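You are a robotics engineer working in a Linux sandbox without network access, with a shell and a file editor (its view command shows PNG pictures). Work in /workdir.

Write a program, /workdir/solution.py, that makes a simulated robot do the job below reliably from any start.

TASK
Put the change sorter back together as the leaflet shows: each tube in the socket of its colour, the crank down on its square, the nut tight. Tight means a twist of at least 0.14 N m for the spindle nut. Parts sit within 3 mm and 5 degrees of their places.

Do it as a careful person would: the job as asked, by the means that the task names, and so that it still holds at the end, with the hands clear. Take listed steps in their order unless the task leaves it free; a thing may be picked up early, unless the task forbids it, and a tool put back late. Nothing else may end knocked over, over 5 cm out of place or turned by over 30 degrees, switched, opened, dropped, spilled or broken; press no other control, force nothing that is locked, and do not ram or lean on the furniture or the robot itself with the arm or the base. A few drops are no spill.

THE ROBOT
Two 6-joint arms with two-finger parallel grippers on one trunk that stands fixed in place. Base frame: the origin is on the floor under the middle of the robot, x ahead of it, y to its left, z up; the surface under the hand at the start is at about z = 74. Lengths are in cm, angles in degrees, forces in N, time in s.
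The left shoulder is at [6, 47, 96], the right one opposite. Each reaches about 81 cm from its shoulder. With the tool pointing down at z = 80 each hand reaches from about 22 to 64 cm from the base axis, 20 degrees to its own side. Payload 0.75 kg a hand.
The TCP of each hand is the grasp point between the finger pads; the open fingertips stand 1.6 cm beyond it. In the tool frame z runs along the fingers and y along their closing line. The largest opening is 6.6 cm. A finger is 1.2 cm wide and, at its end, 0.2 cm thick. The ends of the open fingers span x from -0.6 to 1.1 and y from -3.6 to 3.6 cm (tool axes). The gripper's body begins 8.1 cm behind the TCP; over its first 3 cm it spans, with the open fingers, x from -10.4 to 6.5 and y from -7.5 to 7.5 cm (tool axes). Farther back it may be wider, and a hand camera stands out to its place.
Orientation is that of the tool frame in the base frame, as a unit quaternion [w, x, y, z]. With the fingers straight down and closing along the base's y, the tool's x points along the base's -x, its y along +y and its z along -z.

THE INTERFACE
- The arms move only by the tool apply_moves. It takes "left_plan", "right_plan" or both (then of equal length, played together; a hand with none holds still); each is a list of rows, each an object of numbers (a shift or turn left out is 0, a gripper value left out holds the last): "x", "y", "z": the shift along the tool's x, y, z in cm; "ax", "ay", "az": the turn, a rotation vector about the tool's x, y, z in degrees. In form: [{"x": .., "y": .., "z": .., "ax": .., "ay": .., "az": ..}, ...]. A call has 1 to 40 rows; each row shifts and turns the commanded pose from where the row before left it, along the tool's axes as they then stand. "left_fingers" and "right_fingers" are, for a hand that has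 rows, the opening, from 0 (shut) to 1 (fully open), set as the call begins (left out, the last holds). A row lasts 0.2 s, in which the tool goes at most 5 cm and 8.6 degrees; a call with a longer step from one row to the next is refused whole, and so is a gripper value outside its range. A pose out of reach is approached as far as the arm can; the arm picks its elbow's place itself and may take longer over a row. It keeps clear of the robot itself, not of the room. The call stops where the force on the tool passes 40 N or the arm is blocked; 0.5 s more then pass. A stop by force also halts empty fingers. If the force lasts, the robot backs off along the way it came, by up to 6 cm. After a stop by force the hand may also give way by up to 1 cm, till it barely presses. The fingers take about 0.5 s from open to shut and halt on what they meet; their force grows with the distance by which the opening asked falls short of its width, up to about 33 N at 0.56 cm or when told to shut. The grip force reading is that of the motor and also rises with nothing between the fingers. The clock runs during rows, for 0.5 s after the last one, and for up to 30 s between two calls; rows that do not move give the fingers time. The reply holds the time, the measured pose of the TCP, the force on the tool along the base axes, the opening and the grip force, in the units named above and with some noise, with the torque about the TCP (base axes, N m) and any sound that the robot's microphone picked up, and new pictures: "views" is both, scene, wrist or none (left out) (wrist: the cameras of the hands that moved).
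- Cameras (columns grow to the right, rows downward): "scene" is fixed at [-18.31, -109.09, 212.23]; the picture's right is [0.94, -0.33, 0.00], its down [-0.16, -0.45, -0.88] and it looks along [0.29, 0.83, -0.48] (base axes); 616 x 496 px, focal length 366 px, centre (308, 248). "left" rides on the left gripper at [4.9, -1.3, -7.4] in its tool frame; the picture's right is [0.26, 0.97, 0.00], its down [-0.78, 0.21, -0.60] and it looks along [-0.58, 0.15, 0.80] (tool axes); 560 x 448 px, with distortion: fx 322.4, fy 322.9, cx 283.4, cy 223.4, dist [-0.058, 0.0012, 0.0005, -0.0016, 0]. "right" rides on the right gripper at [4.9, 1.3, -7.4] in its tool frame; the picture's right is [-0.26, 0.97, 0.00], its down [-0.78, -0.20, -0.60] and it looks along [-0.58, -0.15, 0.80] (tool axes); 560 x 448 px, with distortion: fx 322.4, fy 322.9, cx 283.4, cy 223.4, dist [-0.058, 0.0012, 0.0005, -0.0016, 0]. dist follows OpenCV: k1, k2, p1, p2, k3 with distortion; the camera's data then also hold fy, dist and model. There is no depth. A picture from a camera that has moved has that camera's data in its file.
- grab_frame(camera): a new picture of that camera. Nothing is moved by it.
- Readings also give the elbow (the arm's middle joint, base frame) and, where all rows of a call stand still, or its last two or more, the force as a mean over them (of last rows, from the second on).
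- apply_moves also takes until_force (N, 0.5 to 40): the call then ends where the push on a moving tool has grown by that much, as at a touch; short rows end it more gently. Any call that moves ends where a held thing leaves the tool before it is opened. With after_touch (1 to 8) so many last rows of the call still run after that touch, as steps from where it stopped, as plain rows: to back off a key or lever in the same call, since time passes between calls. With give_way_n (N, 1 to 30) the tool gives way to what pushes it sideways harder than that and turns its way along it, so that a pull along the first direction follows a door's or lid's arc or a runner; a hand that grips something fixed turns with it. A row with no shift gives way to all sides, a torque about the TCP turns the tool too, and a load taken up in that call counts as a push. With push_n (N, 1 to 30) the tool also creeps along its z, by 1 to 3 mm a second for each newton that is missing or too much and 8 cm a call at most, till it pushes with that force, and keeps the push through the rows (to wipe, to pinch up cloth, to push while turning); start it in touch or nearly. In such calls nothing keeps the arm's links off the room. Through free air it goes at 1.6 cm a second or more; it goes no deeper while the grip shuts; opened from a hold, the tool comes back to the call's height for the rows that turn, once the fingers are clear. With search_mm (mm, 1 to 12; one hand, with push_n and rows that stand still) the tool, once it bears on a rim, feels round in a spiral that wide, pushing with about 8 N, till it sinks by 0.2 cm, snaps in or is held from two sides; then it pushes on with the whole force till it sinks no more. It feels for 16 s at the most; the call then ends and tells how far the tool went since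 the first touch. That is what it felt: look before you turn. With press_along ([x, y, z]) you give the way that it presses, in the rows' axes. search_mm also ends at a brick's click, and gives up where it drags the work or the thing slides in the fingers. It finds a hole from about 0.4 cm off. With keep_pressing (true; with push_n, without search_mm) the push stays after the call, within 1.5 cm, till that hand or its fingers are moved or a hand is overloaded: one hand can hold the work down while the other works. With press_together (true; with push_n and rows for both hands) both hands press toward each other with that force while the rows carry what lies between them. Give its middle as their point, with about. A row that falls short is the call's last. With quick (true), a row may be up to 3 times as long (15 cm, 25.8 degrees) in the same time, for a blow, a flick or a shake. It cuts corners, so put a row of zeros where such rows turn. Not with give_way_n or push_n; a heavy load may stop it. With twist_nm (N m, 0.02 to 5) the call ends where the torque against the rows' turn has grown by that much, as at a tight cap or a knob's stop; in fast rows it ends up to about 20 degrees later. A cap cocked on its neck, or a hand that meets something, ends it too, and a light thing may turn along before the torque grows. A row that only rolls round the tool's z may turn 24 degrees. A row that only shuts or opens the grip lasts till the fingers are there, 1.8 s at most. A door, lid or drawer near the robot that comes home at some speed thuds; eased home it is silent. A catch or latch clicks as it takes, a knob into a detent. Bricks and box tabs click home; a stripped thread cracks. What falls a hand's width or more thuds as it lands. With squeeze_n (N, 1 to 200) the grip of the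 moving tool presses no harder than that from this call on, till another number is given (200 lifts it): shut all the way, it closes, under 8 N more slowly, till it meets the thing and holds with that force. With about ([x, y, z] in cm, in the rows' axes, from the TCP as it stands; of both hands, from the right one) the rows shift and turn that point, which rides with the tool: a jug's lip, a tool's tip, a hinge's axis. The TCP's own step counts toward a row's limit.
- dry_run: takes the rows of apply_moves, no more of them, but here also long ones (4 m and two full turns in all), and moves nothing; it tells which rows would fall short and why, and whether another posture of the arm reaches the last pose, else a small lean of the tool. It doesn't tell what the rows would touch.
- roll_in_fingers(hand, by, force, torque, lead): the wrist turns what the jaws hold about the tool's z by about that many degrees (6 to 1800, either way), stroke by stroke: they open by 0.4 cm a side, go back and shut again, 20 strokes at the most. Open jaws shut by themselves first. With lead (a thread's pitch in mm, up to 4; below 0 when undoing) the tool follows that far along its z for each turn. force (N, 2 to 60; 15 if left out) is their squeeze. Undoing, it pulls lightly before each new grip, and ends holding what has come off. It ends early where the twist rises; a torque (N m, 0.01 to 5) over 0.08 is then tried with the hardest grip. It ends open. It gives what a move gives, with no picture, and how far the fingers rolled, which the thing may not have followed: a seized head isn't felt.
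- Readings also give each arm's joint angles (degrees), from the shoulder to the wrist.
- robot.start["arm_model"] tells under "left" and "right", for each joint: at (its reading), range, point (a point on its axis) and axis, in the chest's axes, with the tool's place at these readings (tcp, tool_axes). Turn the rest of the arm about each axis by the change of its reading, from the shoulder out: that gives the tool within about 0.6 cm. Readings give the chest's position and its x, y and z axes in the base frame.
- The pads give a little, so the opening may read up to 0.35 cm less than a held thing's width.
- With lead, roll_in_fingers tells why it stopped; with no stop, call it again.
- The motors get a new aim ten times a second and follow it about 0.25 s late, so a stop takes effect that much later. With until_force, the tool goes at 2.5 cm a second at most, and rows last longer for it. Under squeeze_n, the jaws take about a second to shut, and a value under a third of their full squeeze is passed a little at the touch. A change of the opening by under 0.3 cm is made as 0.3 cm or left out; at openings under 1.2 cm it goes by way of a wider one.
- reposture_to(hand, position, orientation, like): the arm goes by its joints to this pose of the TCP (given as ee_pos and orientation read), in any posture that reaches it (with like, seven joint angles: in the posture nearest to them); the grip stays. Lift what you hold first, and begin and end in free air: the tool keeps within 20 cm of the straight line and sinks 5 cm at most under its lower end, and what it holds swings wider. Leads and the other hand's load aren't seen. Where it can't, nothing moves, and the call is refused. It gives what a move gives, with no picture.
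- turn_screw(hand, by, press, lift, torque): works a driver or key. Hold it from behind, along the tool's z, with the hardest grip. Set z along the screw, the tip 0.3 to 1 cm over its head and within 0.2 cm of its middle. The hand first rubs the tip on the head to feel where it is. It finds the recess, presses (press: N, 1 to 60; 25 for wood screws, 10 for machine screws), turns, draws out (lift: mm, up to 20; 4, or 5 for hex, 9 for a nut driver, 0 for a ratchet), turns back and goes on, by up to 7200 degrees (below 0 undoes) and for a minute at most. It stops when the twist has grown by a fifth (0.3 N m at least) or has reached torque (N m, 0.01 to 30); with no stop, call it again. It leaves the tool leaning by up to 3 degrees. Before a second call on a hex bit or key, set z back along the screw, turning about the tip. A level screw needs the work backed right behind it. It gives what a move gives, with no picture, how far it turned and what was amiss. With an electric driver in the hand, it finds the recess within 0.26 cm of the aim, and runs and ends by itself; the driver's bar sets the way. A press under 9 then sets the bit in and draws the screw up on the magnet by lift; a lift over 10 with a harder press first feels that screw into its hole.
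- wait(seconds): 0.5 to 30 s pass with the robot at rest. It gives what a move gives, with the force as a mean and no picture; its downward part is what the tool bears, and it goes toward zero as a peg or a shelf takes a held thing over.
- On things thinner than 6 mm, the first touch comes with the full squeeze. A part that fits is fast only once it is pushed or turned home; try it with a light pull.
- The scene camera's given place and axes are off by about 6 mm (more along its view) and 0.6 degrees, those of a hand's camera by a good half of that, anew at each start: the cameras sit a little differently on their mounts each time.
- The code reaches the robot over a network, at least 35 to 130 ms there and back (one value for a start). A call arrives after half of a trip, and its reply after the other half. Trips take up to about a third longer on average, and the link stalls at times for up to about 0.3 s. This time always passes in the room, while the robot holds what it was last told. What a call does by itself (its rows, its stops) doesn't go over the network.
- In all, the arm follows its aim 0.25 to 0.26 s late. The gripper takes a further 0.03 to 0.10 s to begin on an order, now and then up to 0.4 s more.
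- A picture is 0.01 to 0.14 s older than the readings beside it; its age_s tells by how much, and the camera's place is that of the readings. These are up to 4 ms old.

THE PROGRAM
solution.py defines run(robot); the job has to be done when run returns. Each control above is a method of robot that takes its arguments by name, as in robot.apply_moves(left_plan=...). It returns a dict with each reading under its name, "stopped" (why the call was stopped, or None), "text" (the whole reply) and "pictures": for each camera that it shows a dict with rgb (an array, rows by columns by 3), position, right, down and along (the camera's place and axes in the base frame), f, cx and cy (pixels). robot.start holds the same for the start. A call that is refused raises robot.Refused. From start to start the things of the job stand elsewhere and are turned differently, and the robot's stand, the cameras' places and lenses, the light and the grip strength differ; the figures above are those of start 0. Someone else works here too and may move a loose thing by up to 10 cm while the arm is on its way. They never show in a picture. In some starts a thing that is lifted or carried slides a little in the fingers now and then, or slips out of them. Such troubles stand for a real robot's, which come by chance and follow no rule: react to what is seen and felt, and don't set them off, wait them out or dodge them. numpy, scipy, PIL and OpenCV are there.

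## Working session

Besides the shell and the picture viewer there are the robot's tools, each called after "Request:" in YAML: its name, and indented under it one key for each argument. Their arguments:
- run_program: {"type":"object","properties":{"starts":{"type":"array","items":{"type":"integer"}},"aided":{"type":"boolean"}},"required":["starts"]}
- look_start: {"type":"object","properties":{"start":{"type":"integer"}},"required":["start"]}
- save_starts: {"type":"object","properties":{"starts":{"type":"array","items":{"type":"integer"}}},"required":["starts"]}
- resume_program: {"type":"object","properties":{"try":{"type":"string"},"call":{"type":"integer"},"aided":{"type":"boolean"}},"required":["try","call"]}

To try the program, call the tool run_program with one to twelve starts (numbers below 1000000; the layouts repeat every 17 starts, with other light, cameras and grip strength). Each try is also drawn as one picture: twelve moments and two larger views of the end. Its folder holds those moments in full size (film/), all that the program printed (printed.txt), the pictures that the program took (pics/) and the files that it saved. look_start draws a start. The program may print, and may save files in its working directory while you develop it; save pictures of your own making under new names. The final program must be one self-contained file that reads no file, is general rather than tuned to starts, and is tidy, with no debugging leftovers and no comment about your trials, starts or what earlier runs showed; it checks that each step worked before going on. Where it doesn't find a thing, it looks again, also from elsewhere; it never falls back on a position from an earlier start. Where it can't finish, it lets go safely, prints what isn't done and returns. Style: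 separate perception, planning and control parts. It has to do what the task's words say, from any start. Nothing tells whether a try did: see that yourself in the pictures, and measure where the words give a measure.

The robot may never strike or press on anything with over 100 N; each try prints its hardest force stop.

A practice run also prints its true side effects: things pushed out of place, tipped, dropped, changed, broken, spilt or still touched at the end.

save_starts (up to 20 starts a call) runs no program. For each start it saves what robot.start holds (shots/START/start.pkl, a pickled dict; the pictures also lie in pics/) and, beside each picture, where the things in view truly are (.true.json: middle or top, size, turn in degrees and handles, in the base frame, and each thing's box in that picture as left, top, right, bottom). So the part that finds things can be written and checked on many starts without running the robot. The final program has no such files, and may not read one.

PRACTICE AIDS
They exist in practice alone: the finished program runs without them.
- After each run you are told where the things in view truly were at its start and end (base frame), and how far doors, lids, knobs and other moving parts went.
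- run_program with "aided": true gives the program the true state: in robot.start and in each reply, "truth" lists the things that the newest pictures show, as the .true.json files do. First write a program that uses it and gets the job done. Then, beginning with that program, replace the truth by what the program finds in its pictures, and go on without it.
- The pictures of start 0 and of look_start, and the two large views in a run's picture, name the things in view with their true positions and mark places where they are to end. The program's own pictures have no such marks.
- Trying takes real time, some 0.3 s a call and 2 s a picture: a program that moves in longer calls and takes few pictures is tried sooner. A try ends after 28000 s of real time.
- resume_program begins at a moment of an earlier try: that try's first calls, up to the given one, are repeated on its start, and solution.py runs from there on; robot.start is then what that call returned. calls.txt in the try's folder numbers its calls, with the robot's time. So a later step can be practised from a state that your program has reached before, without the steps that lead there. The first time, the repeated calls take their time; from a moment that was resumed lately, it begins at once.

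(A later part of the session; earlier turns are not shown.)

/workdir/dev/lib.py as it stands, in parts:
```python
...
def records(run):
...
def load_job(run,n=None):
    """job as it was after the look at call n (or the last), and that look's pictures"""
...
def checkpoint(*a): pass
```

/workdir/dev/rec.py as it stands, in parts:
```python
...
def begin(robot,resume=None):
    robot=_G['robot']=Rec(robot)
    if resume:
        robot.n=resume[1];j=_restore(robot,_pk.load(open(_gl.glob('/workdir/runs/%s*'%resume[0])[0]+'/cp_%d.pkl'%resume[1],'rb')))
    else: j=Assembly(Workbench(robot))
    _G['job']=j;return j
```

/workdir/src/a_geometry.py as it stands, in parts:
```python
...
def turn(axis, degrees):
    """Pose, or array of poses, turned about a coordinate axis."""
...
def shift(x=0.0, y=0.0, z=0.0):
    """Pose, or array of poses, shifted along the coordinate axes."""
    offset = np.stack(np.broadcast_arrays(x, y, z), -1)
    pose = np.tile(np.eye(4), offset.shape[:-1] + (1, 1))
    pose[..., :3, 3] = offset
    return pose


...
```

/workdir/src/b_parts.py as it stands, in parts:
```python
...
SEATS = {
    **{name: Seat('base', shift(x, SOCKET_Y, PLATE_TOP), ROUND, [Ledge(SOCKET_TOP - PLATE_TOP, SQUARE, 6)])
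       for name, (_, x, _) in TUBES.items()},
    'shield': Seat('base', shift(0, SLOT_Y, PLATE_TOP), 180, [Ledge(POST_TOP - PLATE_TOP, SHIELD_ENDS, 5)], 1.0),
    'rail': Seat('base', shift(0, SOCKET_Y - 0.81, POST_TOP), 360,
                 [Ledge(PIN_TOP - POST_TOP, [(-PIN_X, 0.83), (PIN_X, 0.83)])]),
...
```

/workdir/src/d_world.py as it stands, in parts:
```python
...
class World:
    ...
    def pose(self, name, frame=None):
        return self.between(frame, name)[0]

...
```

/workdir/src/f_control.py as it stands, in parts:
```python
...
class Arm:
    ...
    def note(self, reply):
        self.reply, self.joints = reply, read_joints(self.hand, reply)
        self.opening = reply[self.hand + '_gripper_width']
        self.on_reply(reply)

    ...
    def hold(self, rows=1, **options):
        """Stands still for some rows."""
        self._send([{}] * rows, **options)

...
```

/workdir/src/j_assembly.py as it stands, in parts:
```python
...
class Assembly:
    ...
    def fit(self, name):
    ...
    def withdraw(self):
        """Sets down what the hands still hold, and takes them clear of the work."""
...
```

```bash
cd /workdir && cat src/i_tightening.py src/j_assembly.py; cat dev/e19.py dev/mk.sh dev/final.py dev/rec.py dev/lib.py
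```

```text
# =============================================================================
# Control: running the nut down and tightening it
# =============================================================================

class Tightening(Station):
    """Turns the nut in strokes about the spindle. The pads slip on it, so that the squeeze limits the twist."""

    LIGHT_SQUEEZE, FIRM_SQUEEZES = 3, (15, 24, 24, HARDEST, HARDEST, HARDEST, HARDEST)
    WANTED_TWIST, LEAST_TWIST = 0.28, 0.2       # N m, over what the arm's friction gives
    OPENING, HEADROOM = 4.2, 0.1
    ROUNDS = 40

    def __init__(self, bench):
        super().__init__(bench, 'nut', SEATS['nut'], dict.fromkeys(HANDS, PARTS['nut'].grasps))
        if np.isinf(self.cost):
            raise Defeat('no hand can turn the nut')
        self.stages = np.linspace(0, self.span, int(self.span / 25) + 2)[1:]
        self.advance = THREAD_PITCH * self.span / 360
        self.idle_twists = None

    def remaining(self):
        """How far the nut still has to go down."""
        return self.height() + self.seat.thread

    def tools(self, angles, lift=0.0):
        """Poses of the tool round the nut, at these angles of the stroke."""
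        return self.tool_at(self.height() + self.HEADROOM + lift, turn('z', -np.asarray(angles)))

    def look(self, slide):
        """Looks at the nut, which may have gone down that far, and the crank, which turns freely."""
        self.world.loosen('nut', covariance((0, 0, slide), 0))
        self.world.loosen('disc', covariance(0, (0, 0, 3)))
        super().look(slide)
        if self.bench.vision.misses['nut'] >= 2:
            raise Trouble('the nut is not on the spindle')

    def approach(self):
        """Brings the open fingers round the nut."""
        bench = self.bench
        bench.make_way(self.hand, self.ahead())
        if not bench.travel(self.hand, self.linkage.solve(self.tools(0) @ shift(z=-APPROACH)), self.OPENING):
            raise Trouble('no way to the nut')
        self.watch()
        self.look(0.2)
        bench.glide(self.hand, self.tools(0) @ shift(z=-2.5))
        self.look(0.1)
        bench.glide(self.hand, self.tools(0), 0.8, learn=False)

    def sweep(self, end, lift=0.0, **options):
        """Swings the hand about the spindle to this angle of the stroke; tells if nothing stopped it."""
        start = self.span / 2 - yaw_of(self.grip() @ inverse(self.tools(self.span / 2))
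                                       @ self.world.pose(self.hand) @ inverse(self.grip()))
        step = np.interp(180 - lean_of(self.grip()), [0, 45], [7.5, 5])
        angles = np.linspace(start, end, int(abs(end - start) / step) + 2)[1:]
        path = self.bench.reach(self.hand, self.tools(angles, lift * (angles != end)))
        try:
            self.arm.follow(path, **options)
        except Trouble:
            return False
        return True

    def take_hold(self, squeeze):
        """Shuts the fingers at the start of the stroke, until they are found to be on the nut."""
        for _ in range(3):
            if gap(self.world.pose(self.hand), self.tools(0))[0] > 0.25:
                self.bench.glide(self.hand, self.tools(0), learn=False)
            self.arm.shut(squeeze)
            if -0.35 < self.arm.opening - self.grasp.width < 0.15:
                return
            note('missed nut', self.arm.opening)
            self.arm.set_fingers(self.OPENING)
            self.bench.glide(self.hand, self.tools(0, 1.5), 0.5)
            self.look(0.2)
        raise Trouble('the fingers miss the nut')

    def swing_back(self):
        """Opens the fingers and takes them back to the start of the stroke."""
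        self.arm.set_fingers(self.OPENING)
        if not self.sweep(0, 0.25):
            note('swing back stopped')
            self.look(0.2)
            self.sweep(0, 0.25)

    def light_strokes(self, count):
        """Runs the nut down, with a look after every second stroke and after any that went amiss."""
        for index in range(count):
            self.take_hold(self.LIGHT_SQUEEZE)
            held = self.sweep(self.span, learn=False, relax=False) and self.arm.opening > self.grasp.width - 0.35
            self.swing_back()
            if not held:
                note('stroke amiss')
            if not held or (count - index) % 2:
                self.look(0.1)

    def firm_stroke(self, squeeze):
        """One stroke, which ends once its twist is enough; returns that twist."""
        if self.idle_twists is None:
            self.idle_twists = []
            for angle in self.stages:
                self.sweep(angle, learn=False, relax=False)
                self.idle_twists.append(self.arm.twist())
            self.swing_back()
        self.take_hold(squeeze)
        twist = 0
        for angle, idle in zip(self.stages, self.idle_twists):
            if twist >= self.WANTED_TWIST or not self.sweep(angle, learn=False, relax=False):
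                break
            twist = max(twist, self.arm.twist() - idle)
            note('twists', squeeze, self.arm.twist() - idle, idle)
        self.swing_back()
        self.look(0.15)
        return twist

    def run(self):
        """Runs the nut down with a light squeeze, and squeezes harder each time it goes no further."""
        self.approach()
        twists, free = [], True
        for _ in range(self.ROUNDS):
            before = self.remaining()
            if free:
                strokes = int(np.clip(before / self.advance + 1.5, 1, 400 / self.span))
                self.light_strokes(strokes)
                free = self.remaining() > 0.02 and before - self.remaining() > 0.3 * strokes * self.advance
            else:
                twists.append(self.firm_stroke(self.FIRM_SQUEEZES[len(twists)]))
                if self.remaining() > 0.1 and twists[-1] < self.LEAST_TWIST:
                    twists, free = [], True
            note('strokes', free, self.remaining(), np.array(twists))
            if sum(twist >= self.WANTED_TWIST for twist in twists) >= 2 or len(twists) == len(self.FIRM_SQUEEZES):
                break
        self.bench.back_off(self.hand)
        if self.remaining() > 0.2 or max(twists, default=0) < self.LEAST_TWIST:
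            raise Trouble('the nut is not tight')


# =============================================================================
# Control: the steps of the job
# =============================================================================

class Assembly:
    """Takes each part to its seat, in the leaflet's order."""

    ATTEMPTS = 10
    SHIELD_TIPS = np.arange(-42, 43, 6)

    def __init__(self, bench):
        self.bench, self.world = bench, bench.world

    def prepare(self):
        for arm in self.bench.arms.values():
            arm.take_over()
        self.bench.look(*HANDS)
        self.bench.survey(least_views=6)

    def is_seated(self, name, seat):
        """Whether a part is, as last seen, down on a seat all round."""
        if not self.world.knows(name) or self.world.holders[name] != seat.host:
            return False
        part, offset = PARTS[name], inverse(seat.pose) @ self.world.pose(name, seat.host)
        offset = shift(z=np.clip(-offset[2, 3], 0, seat.thread)) @ offset
        level = part.key[1][2]
        points = [(0, 0, level), *product(*zip(part.shape.low[:2], part.shape.high[:2]), [level])]
        moves = transform(offset, np.array(points)) - points
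        return (np.abs(moves[:, 2]).max() < 0.4 and np.linalg.norm(moves[0]) < 0.5
                and abs(wrap(yaw_of(offset), seat.turns)) < 10)

    def plan(self, name):
        """The transfer that takes a part to its seat, or nearer to it."""
        bench, world, seat = self.bench, self.world, SEATS[name]
        task = (world.linkages.values(), PARTS[name], world.pose(name), world.pose(seat.host), seat,
                bench.obstacles(without=[name]))
        if name == 'shield':
            direct = plan_transfer(*task, self.SHIELD_TIPS)
            return direct if direct.cost < 25 else cheapest([direct, plan_passing(*task, self.SHIELD_TIPS)])
        if has_fallen(world.pose(name)):
            return plan_righting(*task[:3], task[-1], bench.random)
        direct = plan_transfer(*task)
        if direct.cost < 9:
            return direct
        relay = plan_relay(*task, bench.random)
        return relay if relay.cost + 3 < direct.cost else direct

    def pick(self, name, transfer):
        """Takes hold of a part and lifts it clear."""
        bench, world, hand, grasp = self.bench, self.world, transfer.hand, transfer.grasp
        arm, linkage, holder = bench.arms[hand], world.linkages[hand], world.holders[name]
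        tipped = lean_of(transfer.offset) > 1
        note('pick', name, hand, transfer.cost, 'lean %.0f tip %.0f' % (180 - lean_of(grasp.pose), lean_of(transfer.offset)), transfer.seat.host)

        def taken():
            return world.pose(name) @ transfer.offset

        def tool(back):
            return taken() @ grasp.pose @ shift(z=-back)

        postures = linkage.solve(np.array([tool(APPROACH), tool(0)]))
        if holder not in HANDS:
            bench.make_way(hand, postures)
        if not bench.travel(hand, postures[0], grasp.opening, holder not in HANDS):
            raise Trouble(f'no way to the {name}')
        if name not in bench.look(hand):
            bench.vision.misses[name] += 1
            raise Trouble(f'the {name} is not where it was')
        if np.isinf(station_costs(linkage, [grasp], taken()[None], LIFT, bench.obstacles(without=[name]), leeway=0.2)):
            raise Trouble(f'the {name} has been moved')
        bench.glide(hand, tool(3.5))
        bench.look(hand)
        if bench.vision.misses[name]:
            raise Trouble(f'the {name} is not where it was')
        bench.settle(hand, tool(1.0), 0.15, tries=2)
        bench.glide(hand, tool(0), 0.4, learn=False)
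        miss = pose_twist(inverse(world.pose(hand)) @ tool(0)) * [1, 0, 1, 0, 1, 0]
        if tipped:
            bench.glide(hand, shift(*(world.pose(name) - taken())[:2, 3]) @ tool(0), 0.5, learn=False)
        arm.shut()
        note('grip', name, arm.opening, grasp.width, miss)
        if not max(grasp.width - 0.6, 0.08) < arm.opening < grasp.width + 0.35:
            bench.vision.misses[name] += 1
            raise Trouble(f'the fingers missed the {name}')
        world.put(name, hand, twist_pose(miss) @ inverse(grasp.pose), 0)
        pivot = adjoint(shift(*grasp.pose[:3, 3]))
        world.loosen(name, world.play(name, 0.15, 0.04) + pivot @ covariance(0, (0, 0, PARTS[name].swivel)) @ pivot.T)
        if holder in HANDS:
            bench.arms[holder].set_fingers(grasp.opening)
            bench.back_off(holder)
        else:
            lift = world.pose(name) @ shift(z=LIFT) @ inverse(world.pose(name)) if tipped else shift(z=LIFT)
            bench.glide(hand, lift @ world.pose(hand), 1.0)
        bench.look(hand)

    def pass_on(self, name, meeting, transfer):
        """Holds a part out at this pose, where the other hand takes it."""
        giver = self.world.holders[name]
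        if not self.bench.travel(giver, self.world.linkages[giver].solve(meeting @ self.world.pose(giver, name))):
            raise Trouble(f'no way to pass the {name} on')
        self.bench.look(giver)
        self.pick(name, transfer)

    def deliver(self, name, seat):
        """Takes a held part to a seat; if its grasp is no good for that, back to the table."""
        delivery = Delivery(self.bench, name, seat)
        if np.isinf(delivery.cost):
            delivery = Delivery(self.bench, name, self.parking(name))
        delivery.approach()
        checkpoint('hover ' + name)
        try:
            delivery.insert()
        except Trouble as trouble:
            note('trouble in seat', trouble)
            if self.grips(delivery.hand, name):
                delivery.rise_to(rise_over(delivery.seat))
                raise
        delivery.release()
        self.confirm(delivery)

    def confirm(self, delivery):
        """Looks, if need be from several sides, whether a part has gone into its place."""
        bench, name = self.bench, delivery.name
        seen = name in bench.look(*delivery.cameras)
        for hand in (delivery.hand, OTHER_HAND[delivery.hand], delivery.hand):
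            note('released', name, seen, pose_twist(delivery.offset()), self.is_seated(name, delivery.seat))
            if seen and (delivery.seat.host == 'table' or self.is_seated(name, delivery.seat)):
                return
            delivery.expect(0.5)
            seen = bench.inspect(hand, name)
        if not seen:
            bench.lose(name)

    def parking(self, name):
        """A seat where a held part can be left."""
        if name == 'shield':
            return STAND_SEAT
        seat = plan_set_down(self.world.linkages[self.world.holders[name]], PARTS[name], grasp_on(self.world, name),
                             self.bench.obstacles(without=[name]), self.bench.random)
        if seat is None:
            raise Trouble(f'no room to set the {name} down')
        return seat

    def grips(self, hand, name):
        return self.bench.arms[hand].opening > max(min(grasp.width for grasp in PARTS[name].grasps) - 0.6, 0.08)

    def recover(self):
        """Brings the hands, and what is known of them, back to a safe state."""
        bench, world = self.bench, self.world
        for hand, arm in bench.arms.items():
            arm.hold()
            for name in bench.held(hand):
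                if not self.grips(hand, name):
                    bench.lose(name)
            room = bench.obstacles().arm_clearance(world.linkages[hand], arm.joints, bench.carried(hand))
            if room < 1.5 and not bench.held(hand):
                arm.set_fingers(min(arm.opening + 1.0, FULL_OPENING))
                bench.back_off(hand)

    def fit(self, name):
        bench, world, seat = self.bench, self.world, SEATS[name]
        for attempt in range(self.ATTEMPTS):
            try:
                bench.survey()
                if self.is_seated(name, SEATS[name]):
                    if SEATS[name].thread:
                        Tightening(bench).run()
                    bench.vision.fitted.add(name)
                    return
                if world.holders[name] not in HANDS:
                    transfer = self.plan(name)
                    if transfer.hand is None:
                        raise Defeat(f'no grasp for the {name}')
                    seat = transfer.seat
                    self.pick(name, transfer)
                    if transfer.passing:
                        self.pass_on(name, *transfer.passing)
                self.deliver(name, seat)
            except Trouble as trouble:
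                note('trouble', trouble)
                self.recover()
        raise Defeat(f'the {name} could not be fitted')

    def withdraw(self):
        """Sets down what the hands still hold, and takes them clear of the work."""
        self.bench.wary = False
        for _ in range(3):
            try:
                self.recover()
                for hand in HANDS:
                    for name in self.bench.held(hand):
                        self.deliver(name, self.parking(name))
                if all([self.bench.rest(hand) for hand in HANDS]):
                    return
            except Trouble as trouble:
                print(f'While clearing the hands: {trouble}.')

    def run(self):
        """Does the job as far as it can; returns the parts that are not fitted."""
        pending = list(SEATS)
        try:
            self.prepare()
            checkpoint('surveyed')
            for name in SEATS:
                self.fit(name)
                pending.remove(name)
                checkpoint('done ' + name)
            for hand in HANDS:
                self.bench.inspect(hand, 'base')
        except (Trouble, Defeat) as reason:
            print(f'Stopped: {reason}.')
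        self.withdraw()
        return [name for name, seat in SEATS.items()
                if name in pending or self.bench.vision.misses[name] > 2 or not self.is_seated(name, seat)]


def run(robot):
    undone = Assembly(Workbench(robot)).run()
    print('Not done: ' + ', '.join(undone) + '.' if undone else 'The change sorter is together and its nut is tight.')
_tight0=Tightening.approach
def run(robot):
    j=begin(robot)
    try: note('UNDONE',j.run())
    except Exception: note(_tb.format_exc())
#!/bin/sh
cd /workdir; cat src/*.py dev/rec.py $1 > solution.py; python3 -c "import ast;ast.parse(open('solution.py').read())"
"""builds the final solution.py: src without the dev notes"""
import glob,re,ast,sys
s=''.join(open(f).read() for f in sorted(glob.glob('/workdir/src/*.py')))
s=re.sub(r'(?m)^\s*(note|checkpoint)\(.*\)\n','',s) if False else ''.join(l for l in s.splitlines(True) if not re.match(r'\s*(note\(|checkpoint\(|self\.log\b)',l))
s=re.sub(r"except Trouble as trouble:\n(?!\s*print)","except Trouble:\n",s)
ast.parse(s);open(sys.argv[1] if sys.argv[1:] else '/workdir/solution.py','w').write(s)

# ---- dev only: recorder, checkpoints
import pickle as _pk, time as _tm, os as _os, glob as _gl, traceback as _tb, copy as _cp
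np.set_printoptions(precision=2,suppress=True,linewidth=200)
class Rec:
    def __init__(s,robot):
        s._r=robot;s.Refused=robot.Refused;s.start=robot.start;s.n=0;s.f=open('rec.pkl','wb');s.t0=_tm.time();s._put('start',{},robot.start)
    def _put(s,name,kw,r):
        r=dict(r);s.clock=r.get('clock',0);s.last=r
        if r.get('pictures'): r['pictures']={k:{**v,'rgb':cv2.imencode('.png',v['rgb'],[cv2.IMWRITE_PNG_COMPRESSION,1])[1]} for k,v in r['pictures'].items()}
        _pk.dump((name,kw,r,_tm.time()-s.t0),s.f);s.f.flush()
    def note(s,tag,x): _pk.dump(('note',tag,x,_tm.time()-s.t0),s.f);s.f.flush()
    def __getattr__(s,name):
        def call(**kw):
            s.n+=1;r=getattr(s._r,name)(**kw);s._put(name,kw,r);return r
        return call
_G={}
def _fmt(x):
    if isinstance(x,np.ndarray) and x.shape==(6,): return '[%.2f %.2f %.2f | %.1f %.1f %.1f]'%(*x[:3],*np.degrees(x[3:]))
    return '%.2f'%x if isinstance(x,float) else str(x)
def note(*a):
    r=_G['robot'];open('log.txt','a').write('%3d %4.0f '%(r.n,r.clock)+' '.join(map(_fmt,a))+'\n')
def _plain(o,skip=()):
    return {k:v for k,v in o.__dict__.items() if k not in skip}
def _state():
    j=_G['job'];b=j.bench;w=b.world
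    return dict(world=_plain(w,['linkages']),errors={h:w.linkages[h].errors for h in HANDS},vision=_plain(b.vision,['world','lenses','log']),
      lenses={h:_plain(b.vision.lenses[h]) for h in HANDS},arms={h:_plain(b.arms[h],['robot','on_reply','nominal','reply']) for h in HANDS},
      bench=_plain(b,['robot','world','vision','arms','pictures']),job=_plain(j,['bench','world']))
def _restore(robot,S):
    class R0: pass
    r0=R0();r0.start=dict(robot.start);r0.start['pictures']={h:dict(f=1,cx=1,cy=1,rgb=np.zeros((2,2,3))) for h in HANDS}
    b=Workbench(r0);j=Assembly(b);b.robot=robot;w=b.world;w.__dict__.update(S['world']);b.vision.__dict__.update(S['vision']);b.__dict__.update(S['bench']);j.__dict__.update(S['job'])
    for h in HANDS: w.linkages[h].errors=S['errors'][h];b.vision.lenses[h].__dict__.update(S['lenses'][h]);b.arms[h].__dict__.update(S['arms'][h]);b.arms[h].robot=robot
    return j
def checkpoint(tag):
    r=_G['robot'];_pk.dump(_state(),open('cp_%d.pkl'%r.n,'wb'));note('CHECKPOINT',tag)
_look0=Workbench.look
def _look(self,*hands):
    self.vision.log=[];r=_look0(self,*hands);rb=_G['robot'];w=self.world
    rb.note('look',dict(n=rb.n,state=_state(),log=[(h,n,tuple(s)) for h,n,s in self.vision.log]))
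    open('looks.txt','a').write('%3d '%rb.n+' '.join('%s:%s %.2f/%.2f/%.2f%s'%(h[0],n[:4],s.shown,s.edges,s.colours,'' if is_good(s) else '!') for h,n,s in self.vision.log)+'\n')
    return r
Workbench.look=_look
def begin(robot,resume=None):
    robot=_G['robot']=Rec(robot)
    if resume:
        robot.n=resume[1];j=_restore(robot,_pk.load(open(_gl.glob('/workdir/runs/%s*'%resume[0])[0]+'/cp_%d.pkl'%resume[1],'rb')))
    else: j=Assembly(Workbench(robot))
    _G['job']=j;return j
"""dev: loads the src modules into one namespace"""
import os;os.environ['OMP_NUM_THREADS']=os.environ['OPENBLAS_NUM_THREADS']='1'
import glob,sys,time,pickle
sys.path.insert(0,'/workdir/dev')
for _f in sorted(glob.glob('/workdir/src/*.py')): exec(compile(open(_f).read(),_f,'exec'))
np.set_printoptions(precision=2,suppress=True,linewidth=200)
TRUE={'change sorter base':'base','front shield':'shield','coin rail':'rail','hopper bowl':'bowl','pocket disc':'disc','hand crank':'crank','spindle nut':'nut','shield stand':'stand'}
def true_poses(things):
    out={}
    for t in things:
        n=TRUE.get(t['name'],t['name']);T=shift(*t['centre'][:2],t['foot_top_z'][0])@turn('z',t['yaw'])
        out[n]=T@{'bowl':shift(y=0.45),'crank':shift(x=-0.88)}.get(n,shift())
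    if 'shield' in out and 'stand' not in out: out['stand']=out['shield']@shift(z=-.4)
    return out
def layout(s):
    import json
    return true_poses([t for c in ('scene','left','right') for t in json.load(open(f'/workdir/shots/{s%17}/pics/000_{c}.true.json'))['things']])
def records(run):
    d=run if os.path.isdir(str(run)) else glob.glob('/workdir/runs/%s*'%run)[0]
    out=[]
    with open(d+'/rec.pkl','rb') as f:
        while True:
            try: x=pickle.load(f)
            except (EOFError,pickle.UnpicklingError): break
            if x[0]!='note' and x[2].get('pictures'):
                for v in x[2]['pictures'].values(): v['rgb']=cv2.imdecode(v['rgb'],1)
            out.append(x)
    return out
def montage(ims,cols,path='/workdir/v/a.png',scale=1,labels=None):
    ims=[cv2.resize(i,None,fx=scale,fy=scale,interpolation=cv2.INTER_AREA if scale<1 else cv2.INTER_CUBIC) for i in ims]
    h=max(i.shape[0] for i in ims);w=max(i.shape[1] for i in ims);out=np.zeros((h*-(-len(ims)//cols),w*cols,3),np.uint8)
    for k,i in enumerate(ims):
        y,x=k//cols*h,k%cols*w;out[y:y+i.shape[0],x:x+i.shape[1]]=i[:,:,::-1]
        cv2.putText(out,str(k if labels is None else labels[k]),(x+2,y+14),0,0.5,(0,255,255),1)
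    cv2.imwrite(path,out)
def views(run):
    """(hand, reply) of each wrist picture"""
    return [(h,x[2]) for x in records(run) if x[0]!='note' and x[2].get('pictures') for h in x[2]['pictures'] if h!='scene']
def overlay(pic,items,scale=2):
    im=np.clip(pic.image*135,0,255).astype(np.uint8);im=cv2.resize(im,None,fx=scale,fy=scale,interpolation=cv2.INTER_CUBIC)
    for k,(sh,T) in enumerate(items):
        t=trace(sh,T,pic,[x for j,x in enumerate(items) if j!=k])
        for p,w in zip(t.pixels,t.weights): cv2.circle(im,tuple(np.round(((p+0.5)*scale-0.5)*16).astype(int)),10,(255,255,0) if w>.5 else (255,0,255),-1,cv2.LINE_AA,4)
    return im
def overlay_world(world,pic,scale=2): return overlay(pic,[(PARTS[n].shape,world.pose(n,pic.hand+' camera')) for n in world.parts()],scale)
def plot(series,w=560,h=300,title=''):
    """series: list of (x,y,colour)"""
    X=np.concatenate([s[0] for s in series]);Y=np.concatenate([s[1] for s in series]);im=np.full((h,w,3),255,np.uint8)
    x0,x1,y0,y1=X.min(),X.max()+1e-9,Y.min(),Y.max()+1e-9
    for x,y,c in series:
        P=np.c_[(np.array(x)-x0)/(x1-x0)*(w-20)+10,h-10-(np.array(y)-y0)/(y1-y0)*(h-30)].astype(np.int32)
        cv2.polylines(im,[P],False,c,1)
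        for p in P: cv2.circle(im,tuple(map(int,p)),2,c,-1)
    cv2.putText(im,'%s x %.2f..%.2f y %.2f..%.2f'%(title,x0,x1,y0,y1),(30,14),0,.45,(0,0,0),1);return im
def load_job(run,n=None):
    """job as it was after the look at call n (or the last), and that look's pictures"""
    R=records(run);G={'Workbench':type('W',(),{'look':0}),'np':np}
    looks=[(i,x[2]) for i,x in enumerate(R) if x[0]=='note' and x[1]=='look' and (n is None or x[2]['n']<=n)];i,L=looks[-1]
    src=open('/workdir/dev/rec.py').read();src=src[src.index('def _restore'):src.index('def checkpoint')];exec(src,globals())
    reply=[x for x in R[:i] if x[0]=='apply_moves'][-1][2]
    class Rb: start=reply
    j=_restore(Rb,L['state']);pics=[j.bench.vision.develop(h,reply['pictures'][h]) for h in HANDS if h in reply['pictures']];j.bench.pictures=pics
    return j,pics
def note(*a): print(*[np.r_[x[:3],np.degrees(x[3:])] if isinstance(x,np.ndarray) and x.shape==(6,) else x for x in a])
def checkpoint(*a): pass
```

```bash
cd /workdir && nproc && cat dev/t_plan.py dev/t_find.py dev/sm.sh dev/e18.py && ls runs | tail -20
```

```text
2
from lib import *
LK=[Linkage(h) for h in HANDS];rng=np.random.default_rng(0)
for s in (map(int,sys.argv[1:]) if sys.argv[1:] else range(17)):
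    W=layout(s);W.pop('leaflet',None);line='%2d '%s;t0=time.time()
    for n,seat in SEATS.items():
        ob=Obstacles(74,[(PARTS[k].shape,T) for k,T in W.items() if k!=n]+[(Workbench.LEAFLET,shift(z=74))])
        p=plan_transfer(LK,PARTS[n],W[n],W[seat.host],seat,ob,np.arange(-42,43,6) if n=='shield' else (0,));tag=''
        if p.cost>8 and n!='shield':
            r=plan_relay(LK,PARTS[n],W[n],W[seat.host],seat,ob,rng)
            if r.cost+2<p.cost: tag='R%s(%.0f,%.0f)%.1f '%(r.hand[0],*r.seat.pose[:2,3],r.cost);p=plan_transfer(LK,PARTS[n],shift(z=74)@r.seat.pose,W[seat.host],seat,ob)
        tg=equivalents(W[seat.host]@seat.pose,seat.turns)
        if p.hand is None: line+='| %-13s'%(n[:3]+' NONE');W[n]=tg[0];continue
        tl=180-lean_of(p.grasp.pose);tl*=-np.sign(p.grasp.pose[2,0]) if tl>1 else 1
        if lean_of(p.offset)>1: tag='T%.0f '%lean_of(p.offset)
        line+='| %-13s'%('%s %s%s%3.0f %.1f'%(n[:3],tag,p.hand[0],tl,p.cost));W[n]=tg[seat_costs(Linkage(p.hand),[p.grasp],W[seat.host],seat,ob)[0].argmin()]
    print(line,'%.0fs'%(time.time()-t0),flush=True)
from lib import *
run=sys.argv[1];name=sys.argv[2]
for n in sys.argv[3:]:
    j,pics=load_job(run,int(n));v=j.bench.vision;w=j.world
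    if name in w.poses: w.forget(name)
    v.last_poses[name]=shift(20,60,74)
    for p in pics:
        t=time.time();s=v.discover(p,name);f=v.find(p,name)
        print(n,p.hand,None if s is None else '%.2f/%.2f/%.2f'%s[3:],f,(w.pose(name)[:3,3],yaw_of(w.pose(name)).round(),lean_of(w.pose(name)).round()) if f else '','%.1fs'%(time.time()-t))
        if f: w.forget(name)
#!/bin/sh
# usage: sm.sh runprefix : notable lines of each log
for d in /workdir/runs/$1*; do echo "== $d $(tail -1 $d/log.txt | cut -c1-100)"; grep -E "rouble|TROUBLE|lose|False|Error|table|twists|cut short" $d/log.txt | cut -c1-130; done
def run(robot):
    j=begin(robot,('025_start42',304))
    try:
        j.fit('nut');checkpoint('done nut')
    except (Trouble,Defeat) as e: note('TROUBLE',e)
    except Exception: note(_tb.format_exc())
024_start39
024_start42
024_start44
025_start37
025_start41
025_start42
025_start44
026_start41
027_start41
028_start41
029_start41
030_start42
031_start51
031_start53
031_start55
031_start57
031_start60
031_start62
031_start63
031_start64
```

```bash
cd /workdir && cat runs/031_start64/log.txt | cut -c1-170 | head -120
```

```text
 17   45 CHECKPOINT surveyed
 17   45 pick quarter tube left 8.54 lean 40 tip 0 base
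 24   59 grip quarter tube 2.79 2.91 [-0.01 0.00 -0.07 | -0.0 0.2 0.0]
 26   62 station quarter tube base left 3.85 0
 31   79 CHECKPOINT hover quarter tube
 33   82 aimed quarter tube [-0.00 0.08 1.39 | 2.4 5.2 -0.3]
 35   85 landed quarter tube 0 [-0.28 0.03 1.12 | -0.1 0.8 -0.2] 0.09 False
 37   88 trouble in seat the base is not where it was
 38   89 trouble the base is not where it was
 40   91 lose base
 47  118 station quarter tube base left 4.24 0
 52  136 CHECKPOINT hover quarter tube
 54  139 aimed quarter tube [0.08 0.14 1.29 | 2.3 5.0 -0.2]
 56  142 landed quarter tube 0 [-0.05 0.02 0.08 | 0.1 3.3 0.1] -0.95 True
 57  145 home quarter tube [0.06 -0.00 0.05 | -0.0 -0.0 0.0]
 60  150 released quarter tube True [0.01 0.02 -0.01 | -0.1 0.3 0.0] True
 60  150 CHECKPOINT done quarter tube
 60  150 pick dime tube left 0.91 lean 10 tip 0 base
 66  162 grip dime tube 2.17 2.27 [-0.05 0.00 -0.03 | -0.0 -0.2 0.0]
 68  165 station dime tube base left 0.52 0
 73  182 CHECKPOINT hover dime tube
 75  184 aimed dime tube [-0.01 0.00 1.53 | 3.4 -4.5 -0.2]
 77  188 landed dime tube 0 [-0.15 0.01 0.41 | -0.2 -0.3 0.1] -0.62 True
 78  189 home dime tube [-0.10 0.07 0.01 | 0.2 0.2 0.1]
 81  194 released dime tube True [-0.01 0.02 0.03 | -0.1 -0.1 0.0] True
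 81  194 CHECKPOINT done dime tube
 81  194 pick nickel tube left 3.08 lean 30 tip 0 base
 87  207 grip nickel tube 2.51 2.60 [0.10 -0.00 -0.07 | -0.0 0.0 0.0]
 89  209 station nickel tube base left 1.39 0
 95  231 CHECKPOINT hover nickel tube
 96  233 aimed nickel tube [0.31 -0.05 1.51 | -0.7 -6.0 -0.1]
 98  236 landed nickel tube 0 [-0.04 0.00 0.27 | -0.1 -2.2 0.1] -0.76 True
 99  238 home nickel tube [-0.07 -0.01 0.01 | -0.2 -0.1 0.3]
102  242 released nickel tube True [-0.01 0.01 0.12 | -0.1 -0.5 -0.0] True
102  242 CHECKPOINT done nickel tube
102  242 pick penny tube left 4.10 lean 10 tip 0 base
109  262 grip penny tube 2.22 2.38 [-0.02 -0.00 -0.04 | -0.0 -0.1 0.0]
111  264 station penny tube base left 3.21 0
116  280 CHECKPOINT hover penny tube
117  281 aimed penny tube [-0.16 0.15 1.47 | 4.7 3.9 0.1]
119  284 landed penny tube 0 [0.07 -0.04 0.58 | 0.1 -0.3 0.3] -0.45 True
120  286 home penny tube [-0.00 -0.04 0.04 | -0.0 -0.1 0.2]
123  291 released penny tube True [0.01 -0.04 0.07 | 0.1 -0.0 -0.0] True
123  291 CHECKPOINT done penny tube
123  291 pick shield left 2.00 lean 0 tip 0 base
129  306 grip shield 0.30 0.40 [0.04 -0.00 0.05 | 0.0 0.1 -0.0]
131  309 station shield base left 1.62 0
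135  322 CHECKPOINT hover shield
136  324 aimed shield [0.08 0.22 8.26 | 5.1 -0.2 -0.1]
138  328 landed shield 0 [-0.13 -0.10 7.40 | -0.1 0.8 0.1] -0.37 True
140  331 lower shield [-0.12 -0.04 4.87 | -0.3 0.1 -0.0]
142  334 lower shield [-0.08 -0.05 2.28 | -0.4 0.2 -0.1]
143  336 home shield [-0.06 -0.06 0.81 | -0.2 0.3 -0.0]
146  341 released shield True [-0.00 0.01 -0.05 | 0.1 -0.2 -0.8] True
146  341 CHECKPOINT done shield
146  341 pick rail left 0.96 lean 10 tip 0 base
152  352 grip rail 0.32 0.36 [0.12 -0.00 -0.02 | 0.0 0.1 -0.0]
154  354 station rail base left 0.65 0
158  365 CHECKPOINT hover rail
160  367 aimed rail [0.17 -0.03 1.77 | 0.2 -0.3 0.0]
162  371 landed rail 0 [-0.03 -0.04 0.63 | 0.3 0.8 -0.1] -0.63 True
163  373 home rail [0.10 -0.03 0.07 | 0.1 -0.0 -0.4]
166  377 released rail True [0.04 -0.02 0.09 | 1.5 0.3 0.2] True
166  377 CHECKPOINT done rail
166  377 pick bowl right 1.45 lean 0 tip 0 table
168  394 trouble the bowl is not where it was
170  396 pick bowl right 1.45 lean 0 tip 0 table
172  407 trouble the bowl is not where it was
174  409 lose bowl
177  418 pick bowl right 3.54 lean 30 tip 0 base
184  430 grip bowl 0.32 0.34 [-0.11 -0.00 0.08 | -0.0 -0.1 0.0]
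186  433 station bowl base right 1.77 0
192  452 CHECKPOINT hover bowl
194  455 aimed bowl [-0.17 -0.05 7.88 | -0.0 0.2 0.1]
196  458 landed bowl 0 [0.12 -0.06 6.04 | -0.3 -1.1 0.3] -1.21 True
198  462 lower bowl [0.05 0.12 3.21 | 0.0 -0.1 0.0]
200  464 lower bowl [-0.01 0.09 2.26 | -0.3 0.4 -0.3]
202  467 aimed bowl [0.12 0.04 0.92 | -0.1 -0.2 2.2]
204  471 landed bowl 0 [0.09 -0.05 0.04 | -0.2 -0.2 0.3] -0.65 True
205  472 home bowl [0.03 0.09 0.02 | -0.0 0.1 -0.4]
208  477 released bowl True [0.03 0.08 0.04 | 0.1 -0.1 -0.3] True
208  477 CHECKPOINT done bowl
208  477 pick disc right 2.96 lean 35 tip 0 base
214  490 grip disc 3.15 3.05 [0.02 0.00 0.04 | 0.0 0.2 0.0]
216  492 station disc base right 1.21 0
220  502 CHECKPOINT hover disc
222  505 aimed disc [0.03 0.18 7.65 | 0.3 -0.3 0.2]
224  508 landed disc 0 [0.05 -0.08 5.71 | 1.1 -1.0 -0.5] -1.11 True
226  512 lower disc [0.01 -0.05 3.19 | -0.0 0.2 0.1]
228  515 lower disc [0.10 -0.02 0.98 | 0.3 -0.5 0.1]
229  517 home disc [0.10 -0.04 0.14 | 0.2 -0.1 -0.3]
232  522 released disc True [0.06 -0.05 0.15 | 0.1 -0.1 -0.6] True
232  522 CHECKPOINT done disc
232  522 pick crank left 3.71 lean 20 tip 0 disc
240  536 grip crank 3.12 3.20 [0.06 0.00 0.02 | 0.0 0.1 0.0]
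242  538 station crank disc left 2.17 0
248  561 CHECKPOINT hover crank
250  564 aimed crank [-0.08 -0.02 0.97 | 3.8 -3.7 -0.1]
252  568 landed crank 0 [0.01 0.08 -0.06 | 0.7 -0.5 0.2] -0.86 True
253  569 home crank [-0.09 0.00 -0.07 | 0.2 -0.0 -0.2]
256  574 released crank True [-0.05 0.00 -0.05 | 0.0 -0.3 -0.3] True
256  574 CHECKPOINT done crank
256  574 pick nut right 6.62 lean 25 tip 0 table
263  608 grip nut 2.70 2.80 [0.03 0.00 0.03 | -0.0 0.1 -0.0]
265  611 station nut table right 0.81 0
269  622 CHECKPOINT hover nut
270  624 home nut [-0.21 0.00 -0.16 | -0.1 0.7 0.2]
273  628 released nut True [-0.01 0.03 -0.00 | -0.0 0.0 -0.0] True
273  628 pick nut left 6.62 lean 20 tip 0 base
281  652 grip nut 2.68 2.80 [-0.09 -0.00 0.03 | -0.0 -0.3 0.0]
283  654 station nut base left 5.93 135.00
288  673 trouble the base is not where it was
290  676 lose base
348  818 Traceback (most recent call last):
  File "solution.py", line 2122, in run
    try: note('UNDONE',j.run())
                       ~~~~~^^
  File "solution.py", line 2062, in run
    self.withdraw()
    ~~~~~~~~~~~~~^^
```

```bash
cd /workdir/dev && (timeout 280 python3 t_plan.py 14 15 16 > /tmp/tp.txt 2>&1 &) ; timeout 250 python3 t_find.py 031_start64 base 40 43 290 294 298 302 2>&1 | tail -20; timeout 100 python3 t_find.py 031_start63 base 157 161 165 169 2>&1 | tail; cat /tmp/tp.txt
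```

```text
40 left None False  0.0s
40 right 0.60/0.64/0.60 True (array([45.4 ,  5.17, 73.88]), np.float64(-83.0), np.float64(0.0)) 0.8s
43 left None False  0.0s
290 left None False  0.0s
290 right 0.44/0.51/0.60 True (array([45.53,  5.25, 73.91]), np.float64(-83.0), np.float64(0.0)) 0.7s
294 left None False  0.0s
298 left None False  0.0s
302 left None False  0.0s
157 left 0.03/0.59/0.64 False  0.6s
157 right 0.67/0.48/0.55 True (array([55.13, 12.18, 73.97]), np.float64(-112.0), np.float64(0.0)) 0.8s
161 left None False  0.0s
165 left None False  0.0s
169 left None False  0.0s
```

```bash
cd /workdir && sed -n '/^16[0-9]/p;/^17[0-9]/p' runs/031_start64/looks.txt | cut -c1-250; dev/mk.sh dev/e19.py && echo built
```

```text
162 l:rail 0.22/0.65/0.90 r:base 0.77/0.56/0.59 r:quar 0.46/0.87/0.71 r:dime 0.15/0.48/0.00! r:nick 0.15/0.55/0.54 r:penn 0.15/0.38/0.02! r:shie 0.71/0.59/1.00 r:rail 0.83/0.63/1.00 r:nut 0.20/0.81/1.00 r:cran 1.00/0.61/1.00
166 l:base 0.18/0.68/0.89 l:bowl 0.38/0.68/1.00 l:rail 0.43/0.77/1.00 l:nut 0.12/0.85/1.00 r:base 0.74/0.55/0.59 r:dime 0.13/0.44/0.00! r:nick 0.13/0.54/0.58 r:penn 0.14/0.30/0.00! r:shie 0.58/0.65/0.98 r:rail 0.96/0.74/1.00 r:nut 0.20/0.83/1.00 r:cr
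168 r:bowl 0.55/0.01/0.04! r:disc 0.97/0.66/0.79 r:nut 1.00/0.74/1.00
172 r:bowl 0.53/0.02/0.05! r:disc 0.98/0.65/0.89 r:nut 1.00/0.73/0.99
177 r:base 0.34/0.58/0.58 r:disc 1.00/0.73/0.65 r:quar 0.18/0.45/0.80 r:nick 0.17/0.57/0.27! r:rail 0.34/0.70/1.00 r:nut 0.33/0.81/1.00
179 r:bowl 0.90/0.65/0.83 r:disc 0.22/0.80/0.70
built
```

```bash
cd /workdir && sed -n '/^2[3-9][0-9]/p' runs/031_start62/log.txt | cut -c1-160; ls runs/031_start62/ | head -40; sed -n 250,262p runs/031_start62/calls.txt | cut -c1-200; cat /tmp/tp.txt
```

```text
231  493 station disc base right 1.10 0
235  505 CHECKPOINT hover disc
236  506 aimed disc [-0.00 -0.05 7.23 | -0.1 0.1 -0.0]
238  510 landed disc 0 [-0.07 0.03 5.71 | -0.3 0.6 0.1] -1.11 True
240  513 lower disc [-0.07 -0.07 3.49 | -0.7 1.9 -0.1]
242  516 lower disc [0.01 -0.02 0.91 | -0.1 0.5 -0.1]
243  518 home disc [0.04 -0.00 0.12 | -0.2 -0.0 0.1]
246  523 released disc True [-0.02 0.00 0.09 | 0.1 0.2 0.3] True
246  523 CHECKPOINT done disc
246  523 pick crank right 6.17 lean 40 tip 0 disc
254  538 grip crank 3.12 3.20 [0.00 -0.00 0.20 | 0.0 0.1 -0.0]
256  540 station crank disc right 2.53 0
258  545 trouble the right arm was stopped (stopped in row 9 (right hand): the held thing left the tool; the commanded pose is now the measured one)
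260  546 lose crank
calls.txt
cp_103.pkl
cp_111.pkl
cp_127.pkl
cp_139.pkl
cp_152.pkl
cp_160.pkl
cp_17.pkl
cp_177.pkl
cp_221.pkl
cp_235.pkl
cp_246.pkl
cp_31.pkl
cp_39.pkl
cp_55.pkl
cp_63.pkl
cp_80.pkl
cp_88.pkl
film
film.png
log.txt
looks.txt
pics
printed.txt
rec.pkl
solution.py
250 532.0 s apply_moves
251 533.8 s apply_moves
252 535.0 s apply_moves
253 536.2 s apply_moves
254 537.6 s apply_moves
255 539.4 s apply_moves
256 540.2 s apply_moves
257 543.8 s apply_moves
258 544.6 s reposture_to
259 545.5 s apply_moves
260 546.3 s apply_moves
261 547.7 s apply_moves
262 550.3 s apply_moves
14 | qua r 25 3.5 | dim l 20 4.2 | nic l 40 3.4 | pen l-30 5.5 | shi T12 l 40 8.6| rai l 25 3.5 | bow r 40 3.3 | dis r 40 3.7 | cra r 50 7.4 | nut r 45 19.3 23s
```

```bash
cd /workdir && cat > dev/mkcp.py <<'E'
"""dev: writes a checkpoint from the state after a look: mkcp.py run call [lost name]"""
from lib import *
run,n=sys.argv[1],int(sys.argv[2])
R=records(run);L=[x[2] for x in R if x[0]=='note' and x[1]=='look']
S=[l for l in L if l['n']>=n][0];print(S['n'])
pickle.dump(S['state'],open(glob.glob('/workdir/runs/%s*'%run)[0]+'/cp_%d.pkl'%S['n'],'wb'))
if sys.argv[3:]:
    j,_=load_job(run,n-1);print(j.world.pose(sys.argv[3]).round(3).tolist())
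E
cd dev && python3 mkcp.py 031_start62 260 crank
```

```text
265
[[0.96, -0.28, 0.003, 35.931], [0.28, 0.96, 0.005, -14.333], [-0.004, -0.004, 1.0, 77.634], [0.0, 0.0, 0.0, 1.0]]
```

```bash
cd /workdir && cat > dev/e20.py <<'E'
def run(robot):
    try:
        if robot.start['clock']>5:
            j=begin(robot,('031_start62',265))
            j.bench.vision.last_poses['crank']=shift(35.9,-14.3,77.6)@turn('z',16)
            j.bench.vision.fitted=set(list(SEATS)[:-2])
            j.bench.arms['left'].hold()
            try:
                for n in ('crank','nut'): j.fit(n);checkpoint('done '+n)
            except (Trouble,Defeat) as e: note('TROUBLE',e)
            j.withdraw()
        else:
            j=begin(robot);note('UNDONE',j.run())
    except Exception: note(_tb.format_exc())
E
dev/mk.sh dev/e20.py
```

```text
(no output)
```

Request:
run_program:
  starts: [52,48,49,50]

```text
start 52: the program ran to its end; ended at 1467 s after 570 calls; force stops 0; side effects: none; picture: runs/032_start52/film.png
truly, at the start (base frame, cm): change sorter base middle [54.0, -0.4, 83.5], turned -6.0 degrees; dime tube middle [38.5, 35.0, 77.7], turned 16.0 degrees; penny tube middle [46.9, 41.7, 77.7], turned 174.0 degrees; nickel tube middle [51.2, 20.0, 77.7], turned -97.0 degrees; quarter tube middle [33.8, 2.6, 77.7], turned -138.0 degrees; front shield middle [69.4, 20.8, 78.2], turned -74.0 degrees; coin rail middle [36.2, 16.2, 74.8], turned -180.0 degrees; hopper bowl middle [52.9, -22.4, 75.9], turned -163.0 degrees; pocket disc middle [51.7, -44.9, 76.7], turned 21.0 degrees; hand crank middle [32.3, -17.6, 75.6], turned -24.0 degrees; spindle nut middle [41.3, -15.3, 74.7], turned 109.0 degrees
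truly, at the end (base frame, cm): change sorter base middle [54.0, -0.3, 83.5], turned -6.0 degrees; dime tube middle [47.9, -5.1, 79.7], turned -35.0 degrees; penny tube middle [51.5, -5.4, 79.7], turned 0.0 degrees; nickel tube middle [55.2, -5.8, 79.7], turned 140.0 degrees; quarter tube middle [59.1, -6.2, 79.7], turned 154.0 degrees; coin rail middle [53.4, -6.4, 84.6], turned -6.0 degrees; hopper bowl middle [54.1, 1.0, 87.7], turned -7.0 degrees; pocket disc middle [54.3, 1.4, 89.0], turned -20.0 degrees; hand crank middle [54.1, 0.6, 92.5], turned -109.0 degrees; spindle nut middle [54.2, 1.4, 92.5], turned 152.0 degrees

start 48: the program ran to its end; ended at 1334 s after 555 calls; force stops 0; side effects: none; picture: runs/032_start48/film.png
truly, at the start (base frame, cm): change sorter base middle [54.9, -3.0, 83.5], turned -95.0 degrees; dime tube middle [53.3, 44.3, 77.7], turned -83.0 degrees; penny tube middle [35.7, 40.5, 77.7], turned 107.0 degrees; nickel tube middle [39.1, 9.3, 77.7], turned -42.0 degrees; quarter tube middle [32.2, 13.0, 77.7], turned -52.0 degrees; front shield middle [63.4, 17.5, 78.2], turned -97.0 degrees; coin rail middle [46.2, 24.9, 74.8], turned -69.0 degrees; hopper bowl middle [47.2, -24.5, 75.9], turned -38.0 degrees; pocket disc middle [59.6, -40.9, 76.7], turned -95.0 degrees; hand crank middle [43.3, -43.1, 75.6], turned -43.0 degrees; spindle nut middle [38.5, -6.6, 74.7], turned -63.0 degrees; shield stand middle [63.5, 17.4, 75.1], turned -97.0 degrees
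truly, at the end (base frame, cm): change sorter base middle [54.9, -3.2, 83.5], turned -96.0 degrees; dime tube middle [50.2, 3.0, 79.7], turned -120.0 degrees; penny tube middle [49.9, -0.6, 79.7], turned -140.0 degrees; nickel tube middle [49.5, -4.2, 79.7], turned 24.0 degrees; quarter tube middle [49.0, -8.2, 79.7], turned -38.0 degrees; front shield middle [47.1, -2.4, 79.8], turned -96.0 degrees; coin rail middle [48.9, -2.5, 84.6], turned -96.0 degrees; hopper bowl middle [56.2, -3.3, 87.7], turned -95.0 degrees; pocket disc middle [56.5, -3.3, 89.0], turned -7.0 degrees; hand crank middle [56.4, -4.1, 92.5], turned -95.0 degrees; spindle nut middle [56.6, -3.3, 92.5], turned 39.0 degrees

start 49: the program ran to its end; ended at 436 s after 180 calls; force stops 0; side effects: none; picture: runs/032_start49/film.png
truly, at the start (base frame, cm): change sorter base middle [50.8, 4.2, 83.5], turned -86.0 degrees; dime tube middle [28.9, 33.2, 77.7], turned 101.0 degrees; penny tube middle [30.4, 27.6, 77.7], turned -73.0 degrees; nickel tube middle [34.2, 43.1, 77.7], turned 43.0 degrees; quarter tube middle [52.4, 32.5, 77.7], turned 154.0 degrees; front shield middle [60.7, 32.6, 78.2], turned -80.0 degrees; coin rail middle [44.2, 30.2, 74.8], turned -87.0 degrees; hopper bowl middle [60.8, -14.8, 75.9], turned 75.0 degrees; pocket disc middle [40.0, -14.6, 76.7], turned -26.0 degrees; hand crank middle [30.5, 3.3, 75.6], turned -89.0 degrees; spindle nut middle [38.3, -36.1, 74.7], turned -60.0 degrees; shield stand middle [60.9, 32.6, 75.1], turned -80.0 degrees
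truly, at the end (base frame, cm): change sorter base middle [50.8, 4.2, 83.5], turned -86.0 degrees; dime tube middle [45.1, 9.5, 79.7], turned -89.0 degrees; penny tube middle [45.3, 5.9, 79.7], turned -143.0 degrees; nickel tube middle [45.6, 2.2, 79.7], turned -139.0 degrees; quarter tube middle [45.8, -1.7, 79.7], turned 52.0 degrees; front shield middle [42.9, 3.8, 79.8], turned -86.0 degrees; coin rail middle [44.7, 3.9, 84.6], turned -86.0 degrees; hopper bowl middle [60.8, -14.8, 75.9], turned 75.0 degrees; pocket disc middle [40.0, -14.6, 76.7], turned -26.0 degrees; hand crank middle [30.5, 3.3, 75.6], turned -89.0 degrees; spindle nut middle [38.3, -36.1, 74.7], turned -60.0 degrees; shield stand middle [60.7, 32.6, 75.1], turned -80.0 degrees; leaflet middle [84.9, -5.1, 87.3], turned -96.0 degrees

start 50: the program ran to its end; ended at 1118 s after 456 calls; force stops 0; side effects: none; picture: runs/032_start50/film.png
truly, at the start (base frame, cm): change sorter base middle [52.0, 4.5, 83.5], turned 173.0 degrees; dime tube middle [60.0, 20.9, 77.7], turned 7.0 degrees; penny tube middle [53.0, 22.3, 77.7], turned -159.0 degrees; nickel tube middle [35.2, 17.9, 77.7], turned -147.0 degrees; quarter tube middle [31.1, 11.4, 77.7], turned 56.0 degrees; front shield middle [50.7, 35.2, 78.2], turned -108.0 degrees; coin rail middle [39.6, 37.8, 74.8], turned -83.0 degrees; hopper bowl middle [54.7, -14.1, 75.9], turned -102.0 degrees; pocket disc middle [60.9, -35.8, 76.7], turned 93.0 degrees; hand crank middle [36.3, -21.0, 75.6], turned -51.0 degrees; spindle nut middle [48.2, -29.4, 74.7], turned 129.0 degrees; shield stand middle [50.8, 35.1, 75.1], turned -108.0 degrees
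truly, at the end (base frame, cm): change sorter base middle [52.0, 4.5, 83.5], turned 173.0 degrees; dime tube middle [58.2, 9.0, 79.7], turned -30.0 degrees; penny tube middle [54.7, 9.5, 79.7], turned 93.0 degrees; nickel tube middle [50.9, 9.9, 79.7], turned -123.0 degrees; quarter tube middle [47.2, 10.4, 79.7], turned 155.0 degrees; front shield middle [53.1, 12.3, 79.8], turned 173.0 degrees; coin rail middle [52.8, 10.5, 84.6], turned 173.0 degrees; hopper bowl middle [51.8, 3.2, 87.7], turned 173.0 degrees; pocket disc middle [51.8, 2.8, 89.0], turned 82.0 degrees; hand crank middle [51.8, 2.1, 92.5], turned -98.0 degrees; shield stand middle [50.8, 35.1, 75.1], turned -108.0 degrees
```

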